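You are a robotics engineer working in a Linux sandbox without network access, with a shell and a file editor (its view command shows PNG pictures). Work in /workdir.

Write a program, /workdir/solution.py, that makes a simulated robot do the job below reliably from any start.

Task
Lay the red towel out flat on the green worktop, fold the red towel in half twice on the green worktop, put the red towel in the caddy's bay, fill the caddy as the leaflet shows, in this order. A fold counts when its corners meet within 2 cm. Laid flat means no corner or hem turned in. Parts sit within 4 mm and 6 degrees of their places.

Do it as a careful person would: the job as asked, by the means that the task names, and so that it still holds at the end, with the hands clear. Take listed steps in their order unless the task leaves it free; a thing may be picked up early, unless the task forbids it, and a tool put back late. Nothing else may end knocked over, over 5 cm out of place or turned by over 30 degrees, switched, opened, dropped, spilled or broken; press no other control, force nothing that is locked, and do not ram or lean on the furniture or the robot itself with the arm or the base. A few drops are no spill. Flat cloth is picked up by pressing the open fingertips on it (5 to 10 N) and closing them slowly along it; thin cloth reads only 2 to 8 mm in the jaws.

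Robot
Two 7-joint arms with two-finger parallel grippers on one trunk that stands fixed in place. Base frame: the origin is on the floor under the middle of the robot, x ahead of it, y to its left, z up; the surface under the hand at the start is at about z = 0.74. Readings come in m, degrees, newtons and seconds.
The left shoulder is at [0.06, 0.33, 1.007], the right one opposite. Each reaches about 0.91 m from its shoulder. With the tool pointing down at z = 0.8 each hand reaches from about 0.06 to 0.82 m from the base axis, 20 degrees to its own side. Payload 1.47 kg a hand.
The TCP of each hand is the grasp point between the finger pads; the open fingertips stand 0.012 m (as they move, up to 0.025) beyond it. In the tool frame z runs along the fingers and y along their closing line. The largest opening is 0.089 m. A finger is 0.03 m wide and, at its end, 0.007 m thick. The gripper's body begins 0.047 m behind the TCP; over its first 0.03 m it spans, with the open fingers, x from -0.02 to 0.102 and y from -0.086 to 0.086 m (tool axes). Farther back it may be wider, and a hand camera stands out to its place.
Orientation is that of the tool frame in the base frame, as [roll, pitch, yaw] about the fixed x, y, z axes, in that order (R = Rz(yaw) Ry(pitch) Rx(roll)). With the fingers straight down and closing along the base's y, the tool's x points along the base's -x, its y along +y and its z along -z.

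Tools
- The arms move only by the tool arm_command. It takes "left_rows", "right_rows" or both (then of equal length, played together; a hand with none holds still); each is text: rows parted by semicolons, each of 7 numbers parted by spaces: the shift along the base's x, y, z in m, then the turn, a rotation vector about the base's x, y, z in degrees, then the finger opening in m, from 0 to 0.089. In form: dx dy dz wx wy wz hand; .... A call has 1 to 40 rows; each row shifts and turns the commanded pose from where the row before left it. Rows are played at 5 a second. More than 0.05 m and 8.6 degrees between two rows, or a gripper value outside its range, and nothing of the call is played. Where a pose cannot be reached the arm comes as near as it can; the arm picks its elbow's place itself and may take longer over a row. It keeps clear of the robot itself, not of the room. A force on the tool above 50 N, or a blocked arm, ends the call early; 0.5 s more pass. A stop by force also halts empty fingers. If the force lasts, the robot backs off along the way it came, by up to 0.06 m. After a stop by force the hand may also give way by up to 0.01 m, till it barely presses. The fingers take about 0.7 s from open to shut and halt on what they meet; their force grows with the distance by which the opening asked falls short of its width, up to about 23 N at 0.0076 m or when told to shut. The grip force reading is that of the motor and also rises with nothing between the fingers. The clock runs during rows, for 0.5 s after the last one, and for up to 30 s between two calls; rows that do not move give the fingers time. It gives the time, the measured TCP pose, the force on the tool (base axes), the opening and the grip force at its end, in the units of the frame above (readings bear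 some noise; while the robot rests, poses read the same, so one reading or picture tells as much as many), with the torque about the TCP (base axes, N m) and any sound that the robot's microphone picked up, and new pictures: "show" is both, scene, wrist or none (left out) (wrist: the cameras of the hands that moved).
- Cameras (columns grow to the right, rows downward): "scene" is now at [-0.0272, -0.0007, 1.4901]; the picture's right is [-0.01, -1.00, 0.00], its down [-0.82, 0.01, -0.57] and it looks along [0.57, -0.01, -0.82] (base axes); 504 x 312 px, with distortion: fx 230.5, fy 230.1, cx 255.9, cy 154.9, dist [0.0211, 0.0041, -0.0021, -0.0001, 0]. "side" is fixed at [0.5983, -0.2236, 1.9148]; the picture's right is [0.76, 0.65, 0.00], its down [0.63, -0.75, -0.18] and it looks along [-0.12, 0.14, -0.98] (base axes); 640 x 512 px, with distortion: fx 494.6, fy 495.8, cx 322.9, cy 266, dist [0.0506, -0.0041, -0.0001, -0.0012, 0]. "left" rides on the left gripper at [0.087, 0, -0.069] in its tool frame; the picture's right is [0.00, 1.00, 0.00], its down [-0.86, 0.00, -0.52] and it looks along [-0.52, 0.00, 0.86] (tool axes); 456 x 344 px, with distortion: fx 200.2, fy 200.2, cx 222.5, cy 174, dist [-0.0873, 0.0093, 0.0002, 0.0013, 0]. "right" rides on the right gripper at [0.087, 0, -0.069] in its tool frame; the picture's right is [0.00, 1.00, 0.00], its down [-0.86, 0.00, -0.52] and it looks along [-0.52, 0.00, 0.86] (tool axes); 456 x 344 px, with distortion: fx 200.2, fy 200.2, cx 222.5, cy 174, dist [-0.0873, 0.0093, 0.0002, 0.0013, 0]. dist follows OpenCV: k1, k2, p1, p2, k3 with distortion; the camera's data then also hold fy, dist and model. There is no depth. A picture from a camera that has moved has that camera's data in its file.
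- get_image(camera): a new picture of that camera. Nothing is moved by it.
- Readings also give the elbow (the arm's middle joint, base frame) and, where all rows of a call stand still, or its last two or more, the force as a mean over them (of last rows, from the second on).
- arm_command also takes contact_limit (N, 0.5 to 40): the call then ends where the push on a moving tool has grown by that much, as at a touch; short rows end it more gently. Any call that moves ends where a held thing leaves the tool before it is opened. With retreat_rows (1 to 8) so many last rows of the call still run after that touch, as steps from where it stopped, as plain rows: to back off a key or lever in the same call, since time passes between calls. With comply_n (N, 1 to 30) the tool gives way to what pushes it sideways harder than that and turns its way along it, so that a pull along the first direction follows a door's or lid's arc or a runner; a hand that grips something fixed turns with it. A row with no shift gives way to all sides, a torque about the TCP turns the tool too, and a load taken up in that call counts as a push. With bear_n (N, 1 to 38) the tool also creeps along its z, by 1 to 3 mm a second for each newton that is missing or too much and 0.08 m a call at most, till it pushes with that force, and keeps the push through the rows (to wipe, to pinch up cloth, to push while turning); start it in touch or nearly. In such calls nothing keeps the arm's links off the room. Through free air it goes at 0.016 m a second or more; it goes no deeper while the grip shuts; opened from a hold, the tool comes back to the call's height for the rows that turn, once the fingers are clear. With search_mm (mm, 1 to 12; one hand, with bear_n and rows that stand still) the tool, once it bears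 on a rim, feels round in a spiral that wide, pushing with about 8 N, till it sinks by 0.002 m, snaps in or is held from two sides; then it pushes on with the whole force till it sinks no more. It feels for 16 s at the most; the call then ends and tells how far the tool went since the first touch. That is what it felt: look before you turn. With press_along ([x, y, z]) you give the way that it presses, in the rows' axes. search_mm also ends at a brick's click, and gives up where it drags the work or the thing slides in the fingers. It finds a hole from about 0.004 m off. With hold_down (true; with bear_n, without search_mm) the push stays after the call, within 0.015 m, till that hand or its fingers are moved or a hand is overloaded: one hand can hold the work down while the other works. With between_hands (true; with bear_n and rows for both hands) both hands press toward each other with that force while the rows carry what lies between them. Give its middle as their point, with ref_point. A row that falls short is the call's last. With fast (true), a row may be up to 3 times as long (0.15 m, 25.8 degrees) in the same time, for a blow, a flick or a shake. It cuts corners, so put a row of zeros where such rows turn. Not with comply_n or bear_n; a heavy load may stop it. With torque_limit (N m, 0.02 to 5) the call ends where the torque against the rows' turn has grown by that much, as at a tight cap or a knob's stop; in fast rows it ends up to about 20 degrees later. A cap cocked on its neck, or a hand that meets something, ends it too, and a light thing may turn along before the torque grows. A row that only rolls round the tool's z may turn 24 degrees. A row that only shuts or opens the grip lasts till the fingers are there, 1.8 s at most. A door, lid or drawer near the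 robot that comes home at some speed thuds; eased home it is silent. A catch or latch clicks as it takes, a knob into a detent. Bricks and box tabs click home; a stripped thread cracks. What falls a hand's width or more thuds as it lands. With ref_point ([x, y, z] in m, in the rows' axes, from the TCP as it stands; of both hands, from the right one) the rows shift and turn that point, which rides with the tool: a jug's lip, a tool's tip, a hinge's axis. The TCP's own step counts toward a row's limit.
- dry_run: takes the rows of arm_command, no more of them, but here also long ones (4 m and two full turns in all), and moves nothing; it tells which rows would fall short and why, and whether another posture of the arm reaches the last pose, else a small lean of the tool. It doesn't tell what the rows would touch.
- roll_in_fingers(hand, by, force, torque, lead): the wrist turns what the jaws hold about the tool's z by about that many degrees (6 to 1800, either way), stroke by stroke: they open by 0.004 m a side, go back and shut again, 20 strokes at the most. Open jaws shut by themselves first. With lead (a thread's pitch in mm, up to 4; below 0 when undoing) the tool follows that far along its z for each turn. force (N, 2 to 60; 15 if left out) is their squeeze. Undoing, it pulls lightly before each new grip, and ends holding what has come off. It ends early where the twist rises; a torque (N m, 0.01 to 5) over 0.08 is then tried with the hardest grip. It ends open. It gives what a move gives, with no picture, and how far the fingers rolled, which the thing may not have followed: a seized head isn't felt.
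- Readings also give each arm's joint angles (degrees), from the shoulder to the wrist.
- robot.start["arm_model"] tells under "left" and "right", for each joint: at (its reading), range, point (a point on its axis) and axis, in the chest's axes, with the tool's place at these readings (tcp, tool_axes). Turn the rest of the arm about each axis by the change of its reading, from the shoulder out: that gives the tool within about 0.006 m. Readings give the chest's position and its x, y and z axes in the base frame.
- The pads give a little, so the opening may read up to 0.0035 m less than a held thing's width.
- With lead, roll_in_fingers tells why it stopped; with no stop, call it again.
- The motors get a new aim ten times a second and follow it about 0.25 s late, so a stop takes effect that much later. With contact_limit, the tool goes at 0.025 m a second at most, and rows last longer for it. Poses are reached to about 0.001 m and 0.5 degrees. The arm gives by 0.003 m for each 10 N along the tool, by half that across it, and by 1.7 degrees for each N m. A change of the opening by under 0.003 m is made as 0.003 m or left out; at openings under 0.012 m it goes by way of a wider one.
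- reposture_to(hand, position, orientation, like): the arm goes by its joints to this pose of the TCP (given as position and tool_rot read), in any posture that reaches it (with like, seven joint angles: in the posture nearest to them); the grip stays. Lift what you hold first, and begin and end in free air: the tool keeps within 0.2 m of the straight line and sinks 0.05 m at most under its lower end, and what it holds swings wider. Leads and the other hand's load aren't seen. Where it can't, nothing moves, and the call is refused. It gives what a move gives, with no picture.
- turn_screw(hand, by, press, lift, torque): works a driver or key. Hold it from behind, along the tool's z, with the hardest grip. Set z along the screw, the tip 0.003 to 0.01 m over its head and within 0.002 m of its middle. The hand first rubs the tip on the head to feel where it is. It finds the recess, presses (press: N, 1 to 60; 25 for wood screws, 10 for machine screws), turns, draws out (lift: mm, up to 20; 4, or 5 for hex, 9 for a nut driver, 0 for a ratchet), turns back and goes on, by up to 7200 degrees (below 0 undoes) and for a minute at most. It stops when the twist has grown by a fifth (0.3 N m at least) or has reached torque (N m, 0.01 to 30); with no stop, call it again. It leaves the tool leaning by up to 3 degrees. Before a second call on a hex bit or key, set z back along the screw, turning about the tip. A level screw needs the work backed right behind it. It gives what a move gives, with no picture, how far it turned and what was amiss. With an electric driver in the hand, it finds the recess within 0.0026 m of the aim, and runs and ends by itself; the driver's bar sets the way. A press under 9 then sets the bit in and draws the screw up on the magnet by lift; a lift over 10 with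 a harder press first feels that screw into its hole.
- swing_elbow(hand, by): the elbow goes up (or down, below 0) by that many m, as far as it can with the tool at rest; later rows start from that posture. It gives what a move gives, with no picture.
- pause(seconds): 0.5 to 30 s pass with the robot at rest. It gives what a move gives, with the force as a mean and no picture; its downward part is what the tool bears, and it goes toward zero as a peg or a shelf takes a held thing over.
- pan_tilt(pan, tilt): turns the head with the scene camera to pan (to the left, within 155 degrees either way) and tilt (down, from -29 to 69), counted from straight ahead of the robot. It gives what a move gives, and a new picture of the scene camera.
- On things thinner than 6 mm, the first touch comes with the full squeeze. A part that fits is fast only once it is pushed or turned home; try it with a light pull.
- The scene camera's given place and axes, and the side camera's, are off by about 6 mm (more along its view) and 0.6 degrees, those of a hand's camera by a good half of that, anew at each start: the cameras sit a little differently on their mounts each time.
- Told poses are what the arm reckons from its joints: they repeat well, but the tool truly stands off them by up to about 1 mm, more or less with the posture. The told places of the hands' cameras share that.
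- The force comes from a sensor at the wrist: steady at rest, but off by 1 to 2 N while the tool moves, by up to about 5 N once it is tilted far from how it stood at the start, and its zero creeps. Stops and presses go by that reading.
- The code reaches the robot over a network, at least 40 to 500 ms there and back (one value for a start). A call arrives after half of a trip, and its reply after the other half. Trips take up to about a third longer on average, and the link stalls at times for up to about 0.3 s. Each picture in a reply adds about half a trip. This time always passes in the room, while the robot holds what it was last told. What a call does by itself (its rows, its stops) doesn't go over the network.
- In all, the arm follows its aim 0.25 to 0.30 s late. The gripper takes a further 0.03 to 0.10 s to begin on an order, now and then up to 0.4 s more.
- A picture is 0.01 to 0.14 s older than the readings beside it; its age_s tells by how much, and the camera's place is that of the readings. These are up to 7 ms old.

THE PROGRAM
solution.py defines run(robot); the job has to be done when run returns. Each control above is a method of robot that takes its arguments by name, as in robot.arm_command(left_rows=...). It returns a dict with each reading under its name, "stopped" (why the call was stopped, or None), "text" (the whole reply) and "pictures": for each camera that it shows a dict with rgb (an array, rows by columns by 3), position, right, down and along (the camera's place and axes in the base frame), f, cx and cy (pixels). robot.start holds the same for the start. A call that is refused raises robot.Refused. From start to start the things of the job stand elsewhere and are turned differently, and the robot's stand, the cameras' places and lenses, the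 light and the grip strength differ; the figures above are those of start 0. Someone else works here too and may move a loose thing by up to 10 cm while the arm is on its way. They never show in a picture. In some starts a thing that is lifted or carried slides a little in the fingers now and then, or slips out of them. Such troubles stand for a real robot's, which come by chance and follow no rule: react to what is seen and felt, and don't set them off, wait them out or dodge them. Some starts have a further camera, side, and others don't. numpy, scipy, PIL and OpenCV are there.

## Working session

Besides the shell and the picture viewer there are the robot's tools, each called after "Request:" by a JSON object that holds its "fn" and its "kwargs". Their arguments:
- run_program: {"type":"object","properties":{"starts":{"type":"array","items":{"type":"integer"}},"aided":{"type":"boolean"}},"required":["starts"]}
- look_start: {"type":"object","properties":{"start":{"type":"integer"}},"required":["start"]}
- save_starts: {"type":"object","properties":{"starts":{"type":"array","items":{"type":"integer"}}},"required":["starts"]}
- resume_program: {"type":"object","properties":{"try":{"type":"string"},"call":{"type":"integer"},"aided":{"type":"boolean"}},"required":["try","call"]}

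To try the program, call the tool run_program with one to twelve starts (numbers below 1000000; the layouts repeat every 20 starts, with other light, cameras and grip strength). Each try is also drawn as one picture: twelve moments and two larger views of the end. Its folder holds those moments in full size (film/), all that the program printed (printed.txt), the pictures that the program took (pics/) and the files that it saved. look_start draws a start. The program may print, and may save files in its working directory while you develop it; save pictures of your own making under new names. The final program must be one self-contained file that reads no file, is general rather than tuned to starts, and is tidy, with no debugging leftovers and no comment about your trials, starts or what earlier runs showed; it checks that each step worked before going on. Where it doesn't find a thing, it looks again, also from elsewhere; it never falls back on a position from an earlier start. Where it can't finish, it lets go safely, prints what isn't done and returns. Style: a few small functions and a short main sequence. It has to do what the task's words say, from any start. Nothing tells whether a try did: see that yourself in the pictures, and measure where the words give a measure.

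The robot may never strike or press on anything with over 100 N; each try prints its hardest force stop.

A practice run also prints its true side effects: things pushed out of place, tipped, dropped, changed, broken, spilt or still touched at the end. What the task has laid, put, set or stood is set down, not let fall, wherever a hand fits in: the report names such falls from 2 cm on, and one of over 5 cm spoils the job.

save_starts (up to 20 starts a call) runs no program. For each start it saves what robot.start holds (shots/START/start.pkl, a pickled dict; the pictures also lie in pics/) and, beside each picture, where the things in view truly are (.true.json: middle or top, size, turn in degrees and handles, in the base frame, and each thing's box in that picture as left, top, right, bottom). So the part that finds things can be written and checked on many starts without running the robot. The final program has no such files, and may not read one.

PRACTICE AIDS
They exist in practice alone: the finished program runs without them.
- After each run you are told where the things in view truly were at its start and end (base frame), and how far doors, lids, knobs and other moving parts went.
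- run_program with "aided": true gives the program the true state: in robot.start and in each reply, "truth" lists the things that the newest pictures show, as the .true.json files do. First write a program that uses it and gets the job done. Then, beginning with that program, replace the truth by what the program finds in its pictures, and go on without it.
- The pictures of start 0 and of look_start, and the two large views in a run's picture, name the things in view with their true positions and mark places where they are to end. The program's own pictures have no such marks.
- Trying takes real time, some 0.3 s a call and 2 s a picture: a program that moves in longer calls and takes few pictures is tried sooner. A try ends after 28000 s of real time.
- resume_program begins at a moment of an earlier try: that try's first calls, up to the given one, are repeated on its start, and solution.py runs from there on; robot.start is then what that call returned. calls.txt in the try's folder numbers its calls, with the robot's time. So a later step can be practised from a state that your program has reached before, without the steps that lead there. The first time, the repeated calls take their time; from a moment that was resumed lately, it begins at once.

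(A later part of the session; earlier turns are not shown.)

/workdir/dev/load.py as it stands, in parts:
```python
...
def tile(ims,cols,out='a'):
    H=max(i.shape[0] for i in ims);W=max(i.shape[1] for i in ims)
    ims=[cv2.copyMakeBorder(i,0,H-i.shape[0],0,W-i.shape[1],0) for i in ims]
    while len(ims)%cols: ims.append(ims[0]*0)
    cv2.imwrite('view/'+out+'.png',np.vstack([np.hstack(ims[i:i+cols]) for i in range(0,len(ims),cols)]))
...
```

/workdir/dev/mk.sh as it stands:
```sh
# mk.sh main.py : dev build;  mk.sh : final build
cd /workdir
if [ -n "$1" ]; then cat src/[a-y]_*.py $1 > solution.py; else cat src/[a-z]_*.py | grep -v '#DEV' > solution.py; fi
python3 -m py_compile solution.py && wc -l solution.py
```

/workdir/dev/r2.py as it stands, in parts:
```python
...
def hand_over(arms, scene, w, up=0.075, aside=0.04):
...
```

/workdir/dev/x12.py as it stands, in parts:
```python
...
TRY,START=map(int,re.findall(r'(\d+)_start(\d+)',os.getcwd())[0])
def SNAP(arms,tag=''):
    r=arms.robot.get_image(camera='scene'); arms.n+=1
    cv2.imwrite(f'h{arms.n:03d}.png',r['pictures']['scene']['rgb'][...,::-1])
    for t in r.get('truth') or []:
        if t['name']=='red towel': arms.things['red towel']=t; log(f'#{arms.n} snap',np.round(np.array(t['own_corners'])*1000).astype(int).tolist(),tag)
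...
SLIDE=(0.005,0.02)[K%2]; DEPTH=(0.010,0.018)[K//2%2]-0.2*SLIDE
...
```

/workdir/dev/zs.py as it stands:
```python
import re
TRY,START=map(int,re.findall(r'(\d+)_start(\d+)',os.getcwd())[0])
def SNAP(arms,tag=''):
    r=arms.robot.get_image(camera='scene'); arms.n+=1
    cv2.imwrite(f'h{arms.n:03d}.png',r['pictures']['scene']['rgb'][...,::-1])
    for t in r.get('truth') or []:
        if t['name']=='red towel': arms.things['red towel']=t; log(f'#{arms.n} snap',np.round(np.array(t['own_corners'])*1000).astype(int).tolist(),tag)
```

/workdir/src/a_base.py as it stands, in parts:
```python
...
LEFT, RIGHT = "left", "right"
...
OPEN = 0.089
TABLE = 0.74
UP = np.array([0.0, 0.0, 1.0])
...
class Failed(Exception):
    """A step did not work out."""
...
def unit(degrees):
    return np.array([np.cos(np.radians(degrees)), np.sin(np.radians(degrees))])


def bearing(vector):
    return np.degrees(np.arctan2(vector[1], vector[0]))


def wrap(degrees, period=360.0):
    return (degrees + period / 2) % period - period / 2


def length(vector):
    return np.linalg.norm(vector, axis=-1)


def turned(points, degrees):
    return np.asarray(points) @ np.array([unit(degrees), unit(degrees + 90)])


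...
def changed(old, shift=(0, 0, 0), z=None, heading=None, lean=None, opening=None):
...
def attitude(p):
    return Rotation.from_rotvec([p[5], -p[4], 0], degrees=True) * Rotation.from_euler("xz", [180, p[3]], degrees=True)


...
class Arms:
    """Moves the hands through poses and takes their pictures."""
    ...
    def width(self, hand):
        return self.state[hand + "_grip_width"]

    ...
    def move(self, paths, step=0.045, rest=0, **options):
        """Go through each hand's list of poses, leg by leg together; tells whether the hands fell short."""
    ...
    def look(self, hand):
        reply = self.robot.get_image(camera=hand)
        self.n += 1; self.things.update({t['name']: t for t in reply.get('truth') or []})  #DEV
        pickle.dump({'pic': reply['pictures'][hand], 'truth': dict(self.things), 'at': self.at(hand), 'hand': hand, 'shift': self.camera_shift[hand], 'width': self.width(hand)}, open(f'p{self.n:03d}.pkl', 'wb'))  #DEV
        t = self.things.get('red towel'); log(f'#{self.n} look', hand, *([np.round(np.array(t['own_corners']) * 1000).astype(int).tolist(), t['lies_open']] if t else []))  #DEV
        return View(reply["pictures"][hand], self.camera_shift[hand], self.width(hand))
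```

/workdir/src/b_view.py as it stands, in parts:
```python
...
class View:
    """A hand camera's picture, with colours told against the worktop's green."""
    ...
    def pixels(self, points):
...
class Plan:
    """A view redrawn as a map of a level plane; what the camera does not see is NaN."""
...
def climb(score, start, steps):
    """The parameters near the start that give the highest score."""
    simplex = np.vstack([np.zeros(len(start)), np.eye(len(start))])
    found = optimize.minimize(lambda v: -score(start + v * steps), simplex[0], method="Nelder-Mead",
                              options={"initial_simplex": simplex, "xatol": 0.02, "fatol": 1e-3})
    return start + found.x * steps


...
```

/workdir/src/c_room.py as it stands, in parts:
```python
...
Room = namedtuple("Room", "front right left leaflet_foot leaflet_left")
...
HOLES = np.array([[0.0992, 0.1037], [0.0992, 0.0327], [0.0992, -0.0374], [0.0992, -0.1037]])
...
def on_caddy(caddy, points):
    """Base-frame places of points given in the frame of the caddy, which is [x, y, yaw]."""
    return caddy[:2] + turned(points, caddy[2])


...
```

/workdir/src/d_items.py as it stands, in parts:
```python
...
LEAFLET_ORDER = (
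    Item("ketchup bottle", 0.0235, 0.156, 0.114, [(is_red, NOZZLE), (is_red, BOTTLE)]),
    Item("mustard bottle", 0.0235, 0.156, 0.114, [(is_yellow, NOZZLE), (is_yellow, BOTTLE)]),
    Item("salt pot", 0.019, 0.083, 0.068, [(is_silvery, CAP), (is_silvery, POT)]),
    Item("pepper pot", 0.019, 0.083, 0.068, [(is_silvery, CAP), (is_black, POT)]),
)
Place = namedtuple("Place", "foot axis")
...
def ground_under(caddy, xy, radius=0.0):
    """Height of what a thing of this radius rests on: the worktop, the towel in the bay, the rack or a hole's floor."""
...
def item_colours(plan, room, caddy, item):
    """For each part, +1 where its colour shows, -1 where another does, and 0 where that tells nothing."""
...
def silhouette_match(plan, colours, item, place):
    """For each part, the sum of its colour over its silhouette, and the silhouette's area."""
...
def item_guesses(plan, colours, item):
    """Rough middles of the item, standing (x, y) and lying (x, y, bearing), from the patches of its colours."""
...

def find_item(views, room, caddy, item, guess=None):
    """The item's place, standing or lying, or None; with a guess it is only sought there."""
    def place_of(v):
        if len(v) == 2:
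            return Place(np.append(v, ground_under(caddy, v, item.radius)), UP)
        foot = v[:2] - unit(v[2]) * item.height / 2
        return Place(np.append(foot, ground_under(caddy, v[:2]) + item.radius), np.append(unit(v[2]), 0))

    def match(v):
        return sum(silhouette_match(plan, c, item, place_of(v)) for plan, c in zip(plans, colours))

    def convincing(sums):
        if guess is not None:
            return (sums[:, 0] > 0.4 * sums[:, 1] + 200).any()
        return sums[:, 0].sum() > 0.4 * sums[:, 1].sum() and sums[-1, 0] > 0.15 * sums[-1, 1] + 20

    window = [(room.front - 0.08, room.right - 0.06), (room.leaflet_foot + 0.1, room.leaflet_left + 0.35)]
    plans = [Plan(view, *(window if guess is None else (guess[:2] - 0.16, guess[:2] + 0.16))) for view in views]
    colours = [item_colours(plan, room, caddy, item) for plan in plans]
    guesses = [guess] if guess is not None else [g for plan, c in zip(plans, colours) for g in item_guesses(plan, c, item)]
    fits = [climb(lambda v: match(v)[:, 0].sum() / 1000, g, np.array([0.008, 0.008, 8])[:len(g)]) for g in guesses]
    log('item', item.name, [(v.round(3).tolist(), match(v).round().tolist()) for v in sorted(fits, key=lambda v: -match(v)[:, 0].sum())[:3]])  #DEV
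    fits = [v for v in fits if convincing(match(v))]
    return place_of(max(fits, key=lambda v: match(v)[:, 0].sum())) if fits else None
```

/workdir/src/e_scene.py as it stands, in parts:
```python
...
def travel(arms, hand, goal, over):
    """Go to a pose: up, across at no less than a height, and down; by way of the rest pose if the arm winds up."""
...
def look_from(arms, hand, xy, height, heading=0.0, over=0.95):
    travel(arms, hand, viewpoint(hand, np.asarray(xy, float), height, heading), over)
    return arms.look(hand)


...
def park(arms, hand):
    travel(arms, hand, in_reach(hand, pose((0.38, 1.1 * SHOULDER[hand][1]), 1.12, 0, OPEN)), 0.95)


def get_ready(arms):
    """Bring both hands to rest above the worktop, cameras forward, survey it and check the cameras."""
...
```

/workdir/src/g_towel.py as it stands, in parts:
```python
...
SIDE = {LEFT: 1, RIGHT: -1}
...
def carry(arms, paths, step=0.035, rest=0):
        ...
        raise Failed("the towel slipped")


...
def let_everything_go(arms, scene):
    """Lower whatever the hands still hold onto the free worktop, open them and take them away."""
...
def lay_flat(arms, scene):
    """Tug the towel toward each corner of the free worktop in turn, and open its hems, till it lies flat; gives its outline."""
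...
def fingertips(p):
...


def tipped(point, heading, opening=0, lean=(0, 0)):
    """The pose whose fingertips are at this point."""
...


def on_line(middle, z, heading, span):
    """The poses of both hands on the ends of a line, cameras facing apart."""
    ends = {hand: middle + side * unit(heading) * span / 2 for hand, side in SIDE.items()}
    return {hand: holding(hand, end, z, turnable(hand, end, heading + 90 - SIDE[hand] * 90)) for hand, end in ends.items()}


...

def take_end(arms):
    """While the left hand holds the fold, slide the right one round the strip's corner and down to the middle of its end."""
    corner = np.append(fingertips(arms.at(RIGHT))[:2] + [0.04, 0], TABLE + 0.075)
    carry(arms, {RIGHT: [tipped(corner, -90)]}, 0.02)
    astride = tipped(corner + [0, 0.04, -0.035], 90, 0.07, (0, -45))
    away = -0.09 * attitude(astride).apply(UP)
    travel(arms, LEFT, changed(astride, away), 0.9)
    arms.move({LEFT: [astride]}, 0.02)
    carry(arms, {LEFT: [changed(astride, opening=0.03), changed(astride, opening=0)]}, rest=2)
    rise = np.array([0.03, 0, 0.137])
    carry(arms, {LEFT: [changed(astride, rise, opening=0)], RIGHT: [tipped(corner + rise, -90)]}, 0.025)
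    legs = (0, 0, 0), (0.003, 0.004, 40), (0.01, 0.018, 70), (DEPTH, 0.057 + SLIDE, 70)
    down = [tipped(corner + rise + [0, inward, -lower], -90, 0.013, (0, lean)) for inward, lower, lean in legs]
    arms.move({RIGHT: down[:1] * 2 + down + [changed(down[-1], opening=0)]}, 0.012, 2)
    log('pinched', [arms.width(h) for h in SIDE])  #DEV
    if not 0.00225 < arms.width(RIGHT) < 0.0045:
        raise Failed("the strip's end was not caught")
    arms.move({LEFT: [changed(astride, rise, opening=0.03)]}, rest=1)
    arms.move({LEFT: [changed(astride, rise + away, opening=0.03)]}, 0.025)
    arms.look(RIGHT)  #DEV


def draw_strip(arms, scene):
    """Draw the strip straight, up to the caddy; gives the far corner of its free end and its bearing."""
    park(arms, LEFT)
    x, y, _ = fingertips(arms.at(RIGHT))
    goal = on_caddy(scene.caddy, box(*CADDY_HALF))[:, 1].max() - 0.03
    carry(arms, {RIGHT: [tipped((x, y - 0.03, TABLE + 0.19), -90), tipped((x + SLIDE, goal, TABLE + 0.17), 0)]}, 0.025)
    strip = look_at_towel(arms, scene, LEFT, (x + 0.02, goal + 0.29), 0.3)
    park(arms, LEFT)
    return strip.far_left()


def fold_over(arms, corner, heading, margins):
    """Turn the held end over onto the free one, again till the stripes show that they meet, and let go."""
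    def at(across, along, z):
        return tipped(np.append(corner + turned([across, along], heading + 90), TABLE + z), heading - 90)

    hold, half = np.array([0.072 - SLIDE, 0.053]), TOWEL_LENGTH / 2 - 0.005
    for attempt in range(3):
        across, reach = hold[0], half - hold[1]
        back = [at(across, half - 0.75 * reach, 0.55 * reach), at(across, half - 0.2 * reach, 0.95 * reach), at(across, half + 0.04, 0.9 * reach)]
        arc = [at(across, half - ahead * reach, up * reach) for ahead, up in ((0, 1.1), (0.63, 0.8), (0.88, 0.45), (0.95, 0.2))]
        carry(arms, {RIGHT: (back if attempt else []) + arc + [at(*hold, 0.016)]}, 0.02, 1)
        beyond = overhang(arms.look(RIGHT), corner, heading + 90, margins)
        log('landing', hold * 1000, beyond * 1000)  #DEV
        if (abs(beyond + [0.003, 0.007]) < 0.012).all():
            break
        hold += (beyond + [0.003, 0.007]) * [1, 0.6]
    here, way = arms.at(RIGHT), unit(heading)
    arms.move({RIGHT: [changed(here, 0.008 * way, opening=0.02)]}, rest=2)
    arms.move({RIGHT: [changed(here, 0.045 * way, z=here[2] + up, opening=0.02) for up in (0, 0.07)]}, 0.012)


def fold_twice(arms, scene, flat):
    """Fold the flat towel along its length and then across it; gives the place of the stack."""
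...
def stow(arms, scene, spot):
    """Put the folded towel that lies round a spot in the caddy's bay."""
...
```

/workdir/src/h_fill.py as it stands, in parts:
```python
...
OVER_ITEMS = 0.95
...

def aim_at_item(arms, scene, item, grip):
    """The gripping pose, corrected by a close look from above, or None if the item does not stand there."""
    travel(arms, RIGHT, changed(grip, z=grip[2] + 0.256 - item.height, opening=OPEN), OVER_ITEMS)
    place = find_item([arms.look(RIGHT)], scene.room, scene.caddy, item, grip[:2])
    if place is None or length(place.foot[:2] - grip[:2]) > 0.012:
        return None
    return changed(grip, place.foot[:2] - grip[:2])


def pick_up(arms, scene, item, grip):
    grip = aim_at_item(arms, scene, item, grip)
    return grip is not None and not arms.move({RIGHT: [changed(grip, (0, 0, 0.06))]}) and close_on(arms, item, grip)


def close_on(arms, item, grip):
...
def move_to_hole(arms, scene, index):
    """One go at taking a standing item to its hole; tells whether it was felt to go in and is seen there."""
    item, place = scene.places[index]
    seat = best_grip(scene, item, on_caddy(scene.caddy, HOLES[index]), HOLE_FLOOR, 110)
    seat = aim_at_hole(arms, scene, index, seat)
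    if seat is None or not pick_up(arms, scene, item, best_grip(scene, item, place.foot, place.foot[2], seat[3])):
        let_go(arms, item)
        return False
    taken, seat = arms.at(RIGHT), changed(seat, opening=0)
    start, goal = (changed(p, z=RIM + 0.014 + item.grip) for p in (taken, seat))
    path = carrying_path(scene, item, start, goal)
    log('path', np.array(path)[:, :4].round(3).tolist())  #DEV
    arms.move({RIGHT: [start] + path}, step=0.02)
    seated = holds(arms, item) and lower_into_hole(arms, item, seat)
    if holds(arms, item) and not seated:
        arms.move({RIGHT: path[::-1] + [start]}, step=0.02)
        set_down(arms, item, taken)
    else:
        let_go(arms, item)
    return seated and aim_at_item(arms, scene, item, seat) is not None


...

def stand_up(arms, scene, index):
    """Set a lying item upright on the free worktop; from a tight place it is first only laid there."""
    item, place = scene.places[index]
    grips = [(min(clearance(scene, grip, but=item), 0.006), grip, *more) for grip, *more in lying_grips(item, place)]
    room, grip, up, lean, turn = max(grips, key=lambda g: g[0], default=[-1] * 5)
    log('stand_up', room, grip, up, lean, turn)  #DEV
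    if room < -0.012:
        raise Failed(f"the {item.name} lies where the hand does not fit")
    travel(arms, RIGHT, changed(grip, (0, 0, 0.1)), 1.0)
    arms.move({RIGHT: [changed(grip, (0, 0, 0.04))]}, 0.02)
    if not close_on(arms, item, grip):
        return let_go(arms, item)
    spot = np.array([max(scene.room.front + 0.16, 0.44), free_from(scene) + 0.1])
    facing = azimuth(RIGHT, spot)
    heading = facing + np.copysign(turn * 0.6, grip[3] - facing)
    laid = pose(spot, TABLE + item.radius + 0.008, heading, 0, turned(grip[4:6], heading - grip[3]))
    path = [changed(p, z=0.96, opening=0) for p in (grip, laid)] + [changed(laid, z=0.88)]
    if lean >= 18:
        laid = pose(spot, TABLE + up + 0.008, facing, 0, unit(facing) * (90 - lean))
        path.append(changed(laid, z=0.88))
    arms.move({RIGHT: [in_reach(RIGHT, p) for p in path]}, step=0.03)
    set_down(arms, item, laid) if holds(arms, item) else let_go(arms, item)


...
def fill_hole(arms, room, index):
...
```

View /workdir/view/a.png

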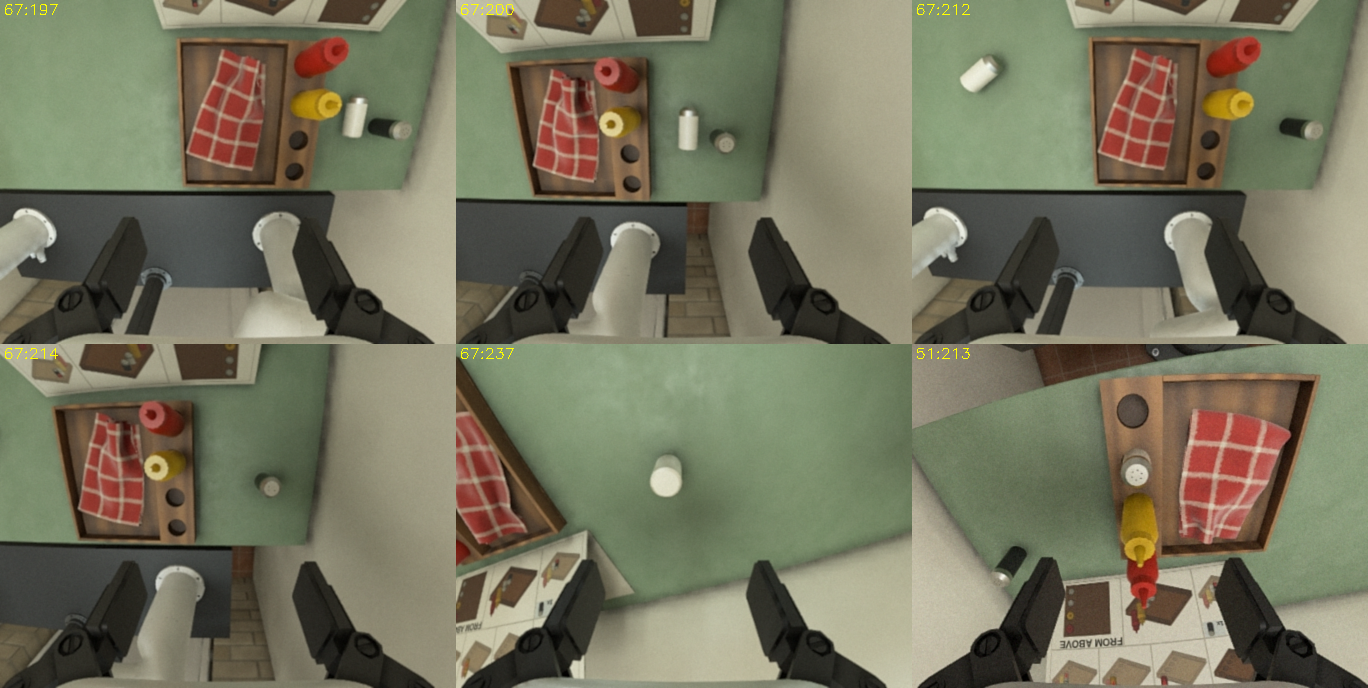

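```bash
cd /workdir; cat dev/load.py; cat > /tmp/a.py <<'E'
import pickle,glob,numpy as np
for f in sorted(glob.glob('src/[a-f]_*.py')): exec(open(f).read())
def log(*a): pass
for f in sorted(glob.glob('runs/020_start*/p*.pkl')+glob.glob('runs/050_start*/p*.pkl')):
    d=pickle.load(open(f,'rb')); t=d['truth'].get('salt pot')
    if not t or abs(t['centre'][2]-0.759)>0.004: continue
    print(f,{k:v for k,v in t.items() if k not in('box',)})
E
python3 /tmp/a.py | cut -c1-330 | head -20
```

```text
import glob,sys
for f in sorted(glob.glob('src/[a-y]_*.py')): exec(compile(open(f).read(),f,'exec'))
def log(*a): pass
def ld(run,s,c,shift=None):
    d=pickle.load(open(f'runs/{run:03d}_start{s}/p{c:03d}.pkl','rb'))
    v=View(d['pic'],d['shift'] if shift is None else shift,d['width']); v.d=d; return v
def calls(run,s): return [int(f[-7:-4]) for f in sorted(glob.glob(f'runs/{run:03d}_start{s}/p[0-9]*.pkl'))]
def tile(ims,cols,out='a'):
    H=max(i.shape[0] for i in ims);W=max(i.shape[1] for i in ims)
    ims=[cv2.copyMakeBorder(i,0,H-i.shape[0],0,W-i.shape[1],0) for i in ims]
    while len(ims)%cols: ims.append(ims[0]*0)
    cv2.imwrite('view/'+out+'.png',np.vstack([np.hstack(ims[i:i+cols]) for i in range(0,len(ims),cols)]))
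S19=(2,3,5,6,9,11,12,13,14,15,17,18)
runs/020_start0/p066.pkl {'name': 'salt pot', 'centre': [0.371, -0.572, 0.759], 'size': [0.038, 0.038, 0.083], 'yaw': 145.0, 'tilt': 90, 'foot_top_z': [0.733, 0.785]}
runs/020_start0/p068.pkl {'name': 'salt pot', 'centre': [0.371, -0.572, 0.759], 'size': [0.038, 0.038, 0.083], 'yaw': 145.0, 'tilt': 90, 'foot_top_z': [0.733, 0.785]}
runs/020_start2/p081.pkl {'name': 'salt pot', 'centre': [0.492, -0.449, 0.759], 'size': [0.038, 0.038, 0.083], 'yaw': 94.0, 'tilt': 90, 'foot_top_z': [0.736, 0.782]}
runs/020_start2/p083.pkl {'name': 'salt pot', 'centre': [0.492, -0.449, 0.759], 'size': [0.038, 0.038, 0.083], 'yaw': 94.0, 'tilt': 90, 'foot_top_z': [0.736, 0.782]}
runs/050_start67/p197.pkl {'name': 'salt pot', 'centre': [0.351, -0.461, 0.759], 'size': [0.038, 0.038, 0.083], 'yaw': -91.0, 'tilt': 90, 'foot_top_z': [0.737, 0.782]}
runs/050_start67/p200.pkl {'name': 'salt pot', 'centre': [0.351, -0.461, 0.759], 'size': [0.038, 0.038, 0.083], 'yaw': -91.0, 'tilt': 90, 'foot_top_z': [0.737, 0.782]}
runs/050_start67/p212.pkl {'name': 'salt pot', 'centre': [0.434, 0.112, 0.759], 'size': [0.038, 0.038, 0.083], 'yaw': -150.0, 'tilt': 90, 'foot_top_z': [0.736, 0.781]}
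runs/050_start67/p214.pkl {'name': 'salt pot', 'centre': [0.434, 0.112, 0.759], 'size': [0.038, 0.038, 0.083], 'yaw': -150.0, 'tilt': 90, 'foot_top_z': [0.736, 0.781]}
```

```bash
cd /workdir; cat > /tmp/a.py <<'E'
exec(open('dev/load.py').read())
ims=[]
for run,s,c in ((20,0,66),(20,0,68),(20,2,81),(20,2,83),(50,67,197),(50,67,200),(50,67,212)):
    d=pickle.load(open(f'runs/{run:03d}_start{s}/p{c:03d}.pkl','rb')); v=View(d['pic'],d.get('shift',np.zeros(3)),0.089)
    t=d['truth']['salt pot']; ax=np.append(unit(t['yaw']+90),0); C=np.array(t['centre'])
    toward=v.eye-C; toward-=ax*(toward@ax); toward/=length(toward)
    pts=C+toward*0.017+np.outer(np.arange(-0.044,0.045,0.004),ax)
    print(run,s,c,(ndimage.map_coordinates(v.tones[...,2],v.pixels(pts),order=1)*100).round().astype(int))
    r,q=v.pixels(C).astype(int); im=cv2.copyMakeBorder(d['pic']['rgb'][...,::-1].copy(),40,40,40,40,0)[r:r+80,q:q+80]
    ims.append(cv2.resize(im,None,fx=2,fy=2,interpolation=cv2.INTER_CUBIC))
tile(ims,7)
E
python3 /tmp/a.py
```

```text
20 0 66 [ 20  43  47  48  49  49  49  48  48  49  48  48  48  48  49  50  49  35  12   1 -12 -17 -16]
20 0 68 [ 24  50  54  53  53  52  51  50  48  48  48  48  47  46  45  44  42  26  14   6 -21 -35 -37]
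20 2 81 [-24  14  57  66  62  58  57  57  57  57  58  57  57  57  57  56  56  56  57  56  46   9 -17]
20 2 83 [-15  -7  38  55  56  58  58  58  59  60  61  61  61  61  62  62  62  61  62  61  54  29   2]
50 67 197 [-23  25  41  41  42  42  42  42  43  43  43  42  43  44  44  43  44  46  51  48   2 -34 -35]
50 67 200 [  5  37  63  65  64  64  64  64  64  65  64  64  64  63  64  63  63  65  70  69  42  -6 -10]
50 67 212 [  4  30  51  54  53  54  53  54  54  53  53  53  53  53  52  53  53  50  46  42  14  -7 -26]
```

View /workdir/view/a.png

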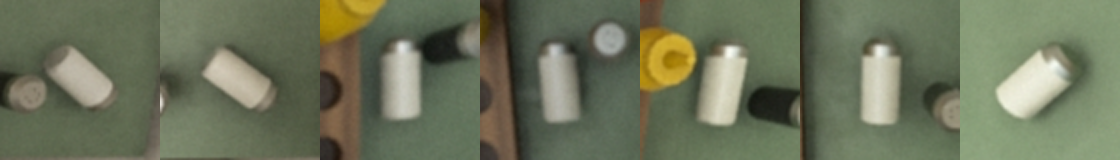

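```bash
cd /workdir; python3 - <<'E'
import re
s=open('src/d_items.py').read()
a=s.index('def find_item(')
s=s[:a]+'''def cap_first(view, item, place):
    """The place of a lying white pot, turned about if need be: its cap has dark flanks, its body is evenly bright."""
    middle = place.foot + place.axis * item.height / 2
    plan = Plan(view, middle[:2] - 0.06, middle[:2] + 0.06, middle[2] + 0.008)
    along, across = np.moveaxis(turned(plan.xy - middle[:2], -bearing(place.axis)), -1, 0)
    ahead, behind = (plan.light[(abs(along - end) < 0.009) & (abs(across) < 0.015)].mean() for end in (0.029, -0.029))
    log('cap', ahead, behind)  #DEV
    return Place(2 * middle - place.foot, -place.axis) if ahead > behind else place


def find_item(views, room, caddy, item, guess=None):
    """The item's place, standing or lying, or None; with a guess it is only sought there."""
    def place_of(v):
        if len(v) == 2:
            return Place(np.append(v, ground_under(caddy, v, item.radius)), UP)
        foot = v[:2] - unit(v[2]) * item.height / 2
        return Place(np.append(foot, ground_under(caddy, v[:2]) + item.radius), np.append(unit(v[2]), 0))

    def match(v):
        return sum(silhouette_match(plan, c, item, place_of(v)) for plan, c in zip(plans, colours))

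    def convincing(v):
        (top, top_area), (body, body_area) = match(v)
        expected = guess is not None or length(v[:2] - on_caddy(caddy, HOLES[LEAFLET_ORDER.index(item)])) < 0.008
        if expected and len(v) == 2:
            return top > 0.15 * top_area + 100
        return top + body > 0.4 * (top_area + body_area) and body > 0.15 * body_area + 20

    window = [(room.front - 0.08, room.right - 0.06), (room.leaflet_foot + 0.1, room.leaflet_left + 0.35)]
    plans = [Plan(view, *(window if guess is None else (guess[:2] - 0.16, guess[:2] + 0.16))) for view in views]
    colours = [item_colours(plan, room, caddy, item) for plan in plans]
    guesses = [guess] if guess is not None else [g for plan, c in zip(plans, colours) for g in item_guesses(plan, c, item)]
    fits = [climb(lambda v: match(v)[:, 0].sum() / 1000, g, np.array([0.008, 0.008, 8])[:len(g)]) for g in guesses]
    log('item', item.name, [(v.round(3).tolist(), match(v).round().tolist()) for v in sorted(fits, key=lambda v: -match(v)[:, 0].sum())[:3]])  #DEV
    fits = [v for v in fits if convincing(v)]
    return place_of(max(fits, key=lambda v: match(v)[:, 0].sum())) if fits else None
'''
open('src/d_items.py','w').write(s)
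E
cat > /tmp/a.py <<'E'
exec(open('dev/load.py').read())
import re
def log(*a):
    if a[0] in('cap',): print('   ',*a)
for run,s,c in ((20,0,66),(20,0,68),(20,2,81),(20,2,83),(50,67,197),(50,67,200),(50,67,212)):
    d=pickle.load(open(f'runs/{run:03d}_start{s}/p{c:03d}.pkl','rb')); v=View(d['pic'],d.get('shift',np.zeros(3)),0.089)
    t=d['truth']['salt pot']; C=np.array(t['centre']); item=LEAFLET_ORDER[2]
    room=Room(0.1,-0.8,0.7,0.8,0); caddy=np.array([5,5,0.])
    for flip in (0,180):
        p=find_item([v],room,caddy,item,np.array([C[0]+0.004,C[1]-0.003,t['yaw']+90+flip+5]))
        if p is None: print(run,s,c,flip,None); continue
        q=cap_first(v,item,p)
        print(run,s,c,flip,'err',((q.foot+q.axis*item.height/2-C)*1000).round(),round(wrap(bearing(q.axis)-t['yaw']-90)))
E
python3 /tmp/a.py
```

```text
    cap 0.28117824 0.42391616
20 0 66 0 err [ 2. -0.  0.] 0
    cap 0.32127678 0.40358612
20 0 66 180 err [4. 4. 0.] -180
    cap 0.16597936 0.46709692
20 0 68 0 err [1. 2. 0.] 0
    cap 0.4462902 0.21834679
20 0 68 180 err [2. 4. 0.] 1
    cap 0.47638926 0.35537237
20 2 81 0 err [1. 1. 0.] -176
    cap 0.32523587 0.4791219
20 2 81 180 err [1. 1. 0.] 178
    cap 0.54300296 0.37669975
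20 2 83 0 err [-1.  3.  0.] 179
    cap 0.37365887 0.5514201
20 2 83 180 err [-0.  4.  0.] -178
    cap 0.26478145 0.36200875
50 67 197 0 err [-2. -1.  0.] -4
    cap 0.3371597 0.27753487
50 67 197 180 err [-2. -1.  0.] 4
    cap 0.39903072 0.5747319
50 67 200 0 err [-1.  2.  0.] 0
    cap 0.56800246 0.42462093
50 67 200 180 err [-2.  2.  0.] 1
    cap 0.24625742 0.5167068
50 67 212 0 err [2. 4. 0.] 0
    cap 0.4457408 0.42589614
50 67 212 180 err [-2. 10.  0.] 0
```

```bash
cd /workdir; cp src/g_towel.py dev/g_towel_053.py; python3 - <<'E'
s=open('src/h_fill.py').read()
a=s.index('def aim_at_item('); b=s.index('def pick_up(')
s=s[:a]+'''def aim_at_item(arms, scene, item, grip):
    """The gripping pose, corrected by close looks from above, or None if the item does not stand near it."""
    for _ in range(3):
        travel(arms, RIGHT, changed(grip, z=grip[2] + 0.256 - item.height, opening=OPEN), OVER_ITEMS)
        place = find_item([arms.look(RIGHT)], scene.room, scene.caddy, item, grip[:2])
        if place is None or length(off := place.foot[:2] - grip[:2]) > 0.03:
            break
        grip = changed(grip, off)
        if length(off) < 0.008:
            return grip
    return None


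'''+s[b:]
s=s.replace('''    return seated and aim_at_item(arms, scene, item, seat) is not None
''','''    seen = aim_at_item(arms, scene, item, seat) if seated else None
    return seen is not None and length(seen[:2] - seat[:2]) < 0.006
''')
s=s.replace('''def stand_up(arms, scene, index):
    """Set a lying item upright on the free worktop; from a tight place it is first only laid there."""
    item, place = scene.places[index]
''','''def look_at_lying(arms, scene, item, place):
    """A lying item's place, corrected by a close look."""
    middle = place.foot[:2] + place.axis[:2] * item.height / 2
    view = look_from(arms, RIGHT, (middle[0], max(middle[1], scene.room.right + 0.13)), 0.32)
    place = find_item([view], scene.room, scene.caddy, item, np.append(middle, bearing(place.axis))) or place
    return cap_first(view, item, place) if item.parts[1][0] is is_silvery else place


def stand_up(arms, scene, index):
    """Set a lying item upright on the free worktop; from a tight place it is first only laid there."""
    item, place = scene.places[index]
    place = look_at_lying(arms, scene, item, place)
''')
open('src/h_fill.py','w').write(s)

s=open('src/g_towel.py').read()
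a=s.index('def take_end('); b=s.index('def draw_strip(')
s=s[:a]+'''def hand_over(arms):
    """Let the left hand take the fold beside the right one and raise the strip's end; gives the point that the right one held."""
    corner = np.append(fingertips(arms.at(RIGHT))[:2] + [0.04, 0], TABLE + 0.075)
    carry(arms, {RIGHT: [tipped(corner, -90)]}, 0.02)
    astride = tipped(corner + [0, 0.036, -0.035], 90, 0.07, (0, -45))
    travel(arms, LEFT, backed(astride, 0.09), 0.9)
    arms.move({LEFT: [astride]}, 0.02)
    carry(arms, {LEFT: [changed(astride, opening=0.03), changed(astride, opening=0)]}, rest=2)
    arms.move({RIGHT: [tipped(corner, -90, 0.025)]}, rest=1)
    arms.move({RIGHT: [tipped(corner + [0, -0.05, 0.03], -90, 0.025)]}, 0.025)
    rise = np.array([0.03, 0, 0.137])
    carry(arms, {LEFT: [changed(astride, rise, opening=0)]}, 0.025)
    return corner + rise


def take_end(arms, corner):
    """Gather both layers of the hanging end in the right hand, stroke them toward their corners and take them over."""
    def jaws(lower, deeper, aside, opening):
        level = tipped(corner + [-aside, 0.012, -0.057], -90, opening, (0, 70))
        return changed(level, attitude(level).apply([lower, 0, deeper]))

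    arms.move({RIGHT: [jaws(0.008, -0.09, 0.016, OPEN)]}, rest=2)
    arms.look(RIGHT)  #DEV
    arms.move({RIGHT: [jaws(0.008, DEEP, 0.016, OPEN)]}, 0.02)
    arms.look(RIGHT)  #DEV
    arms.move({RIGHT: [jaws(0.008, DEEP, 0.008, 0.055), jaws(0.008, DEEP, 0, 0.03), jaws(0.008, DEEP, 0, 0.013)]}, rest=2)
    arms.move({RIGHT: [jaws(0.025, DEPTH, 0, 0.013), jaws(0.025, DEPTH, 0, 0)]}, 0.012, 2)
    log('pinched', [arms.width(h) for h in SIDE])  #DEV
    if not 0.0013 < arms.width(RIGHT) < 0.006:
        raise Failed("the strip's end was not caught")
    loose = changed(arms.at(LEFT), opening=0.03)
    arms.move({LEFT: [loose]}, rest=1)
    arms.move({LEFT: [backed(loose, 0.09)]}, 0.025)
    arms.look(RIGHT)  #DEV


'''+s[b:]
s=s.replace('''def on_line(''','''def backed(p, by):
    return changed(p, -by * attitude(p).apply(UP))


def on_line(''')
s=s.replace("    take_end(arms)\n","    take_end(arms, hand_over(arms))\n")
s=s.replace("tipped((x + SLIDE, goal","tipped((x + 0.025, goal")
s=s.replace("np.array([0.072 - SLIDE, 0.053])","np.array([0.052, 0.053])")
s=s.replace("(abs(beyond + [0.003, 0.007]) < 0.012).all()","(abs(beyond + [0.007, 0.005]) < 0.014).all()").replace("hold += (beyond + [0.003, 0.007])","hold += (beyond + [0.007, 0.005])")
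open('src/g_towel.py','w').write(s)
E
cat > dev/m9.py <<'E'
ORDER=[116,117,118,119,121,122,123,124,125,126,127,128]
K=ORDER.index(START) if START in ORDER else 0
DEEP=(0.018,0.03)[K%2]; DEPTH=(0.003,0.0)[K//2%2]
log('variant',DEEP,DEPTH)
def run(robot):
    arms=Arms(robot); scene=get_ready(arms)
    try:
        flat=lay_flat(arms,scene); stow(arms,scene,fold_twice(arms,scene,flat))
    except Failed as f:
        log('FAILED',f); SNAP(arms,'failed'); let_everything_go(arms,scene)
    try:
        for index in range(4): fill_hole(arms,scene.room,index)
        park(arms,RIGHT); print('filled')
    except Failed as f:
        log('FAILED',f); print(f)
E
cat dev/zs.py dev/m9.py > dev/x12.py; sh dev/mk.sh dev/x12.py
```

```text
1516 solution.py
```

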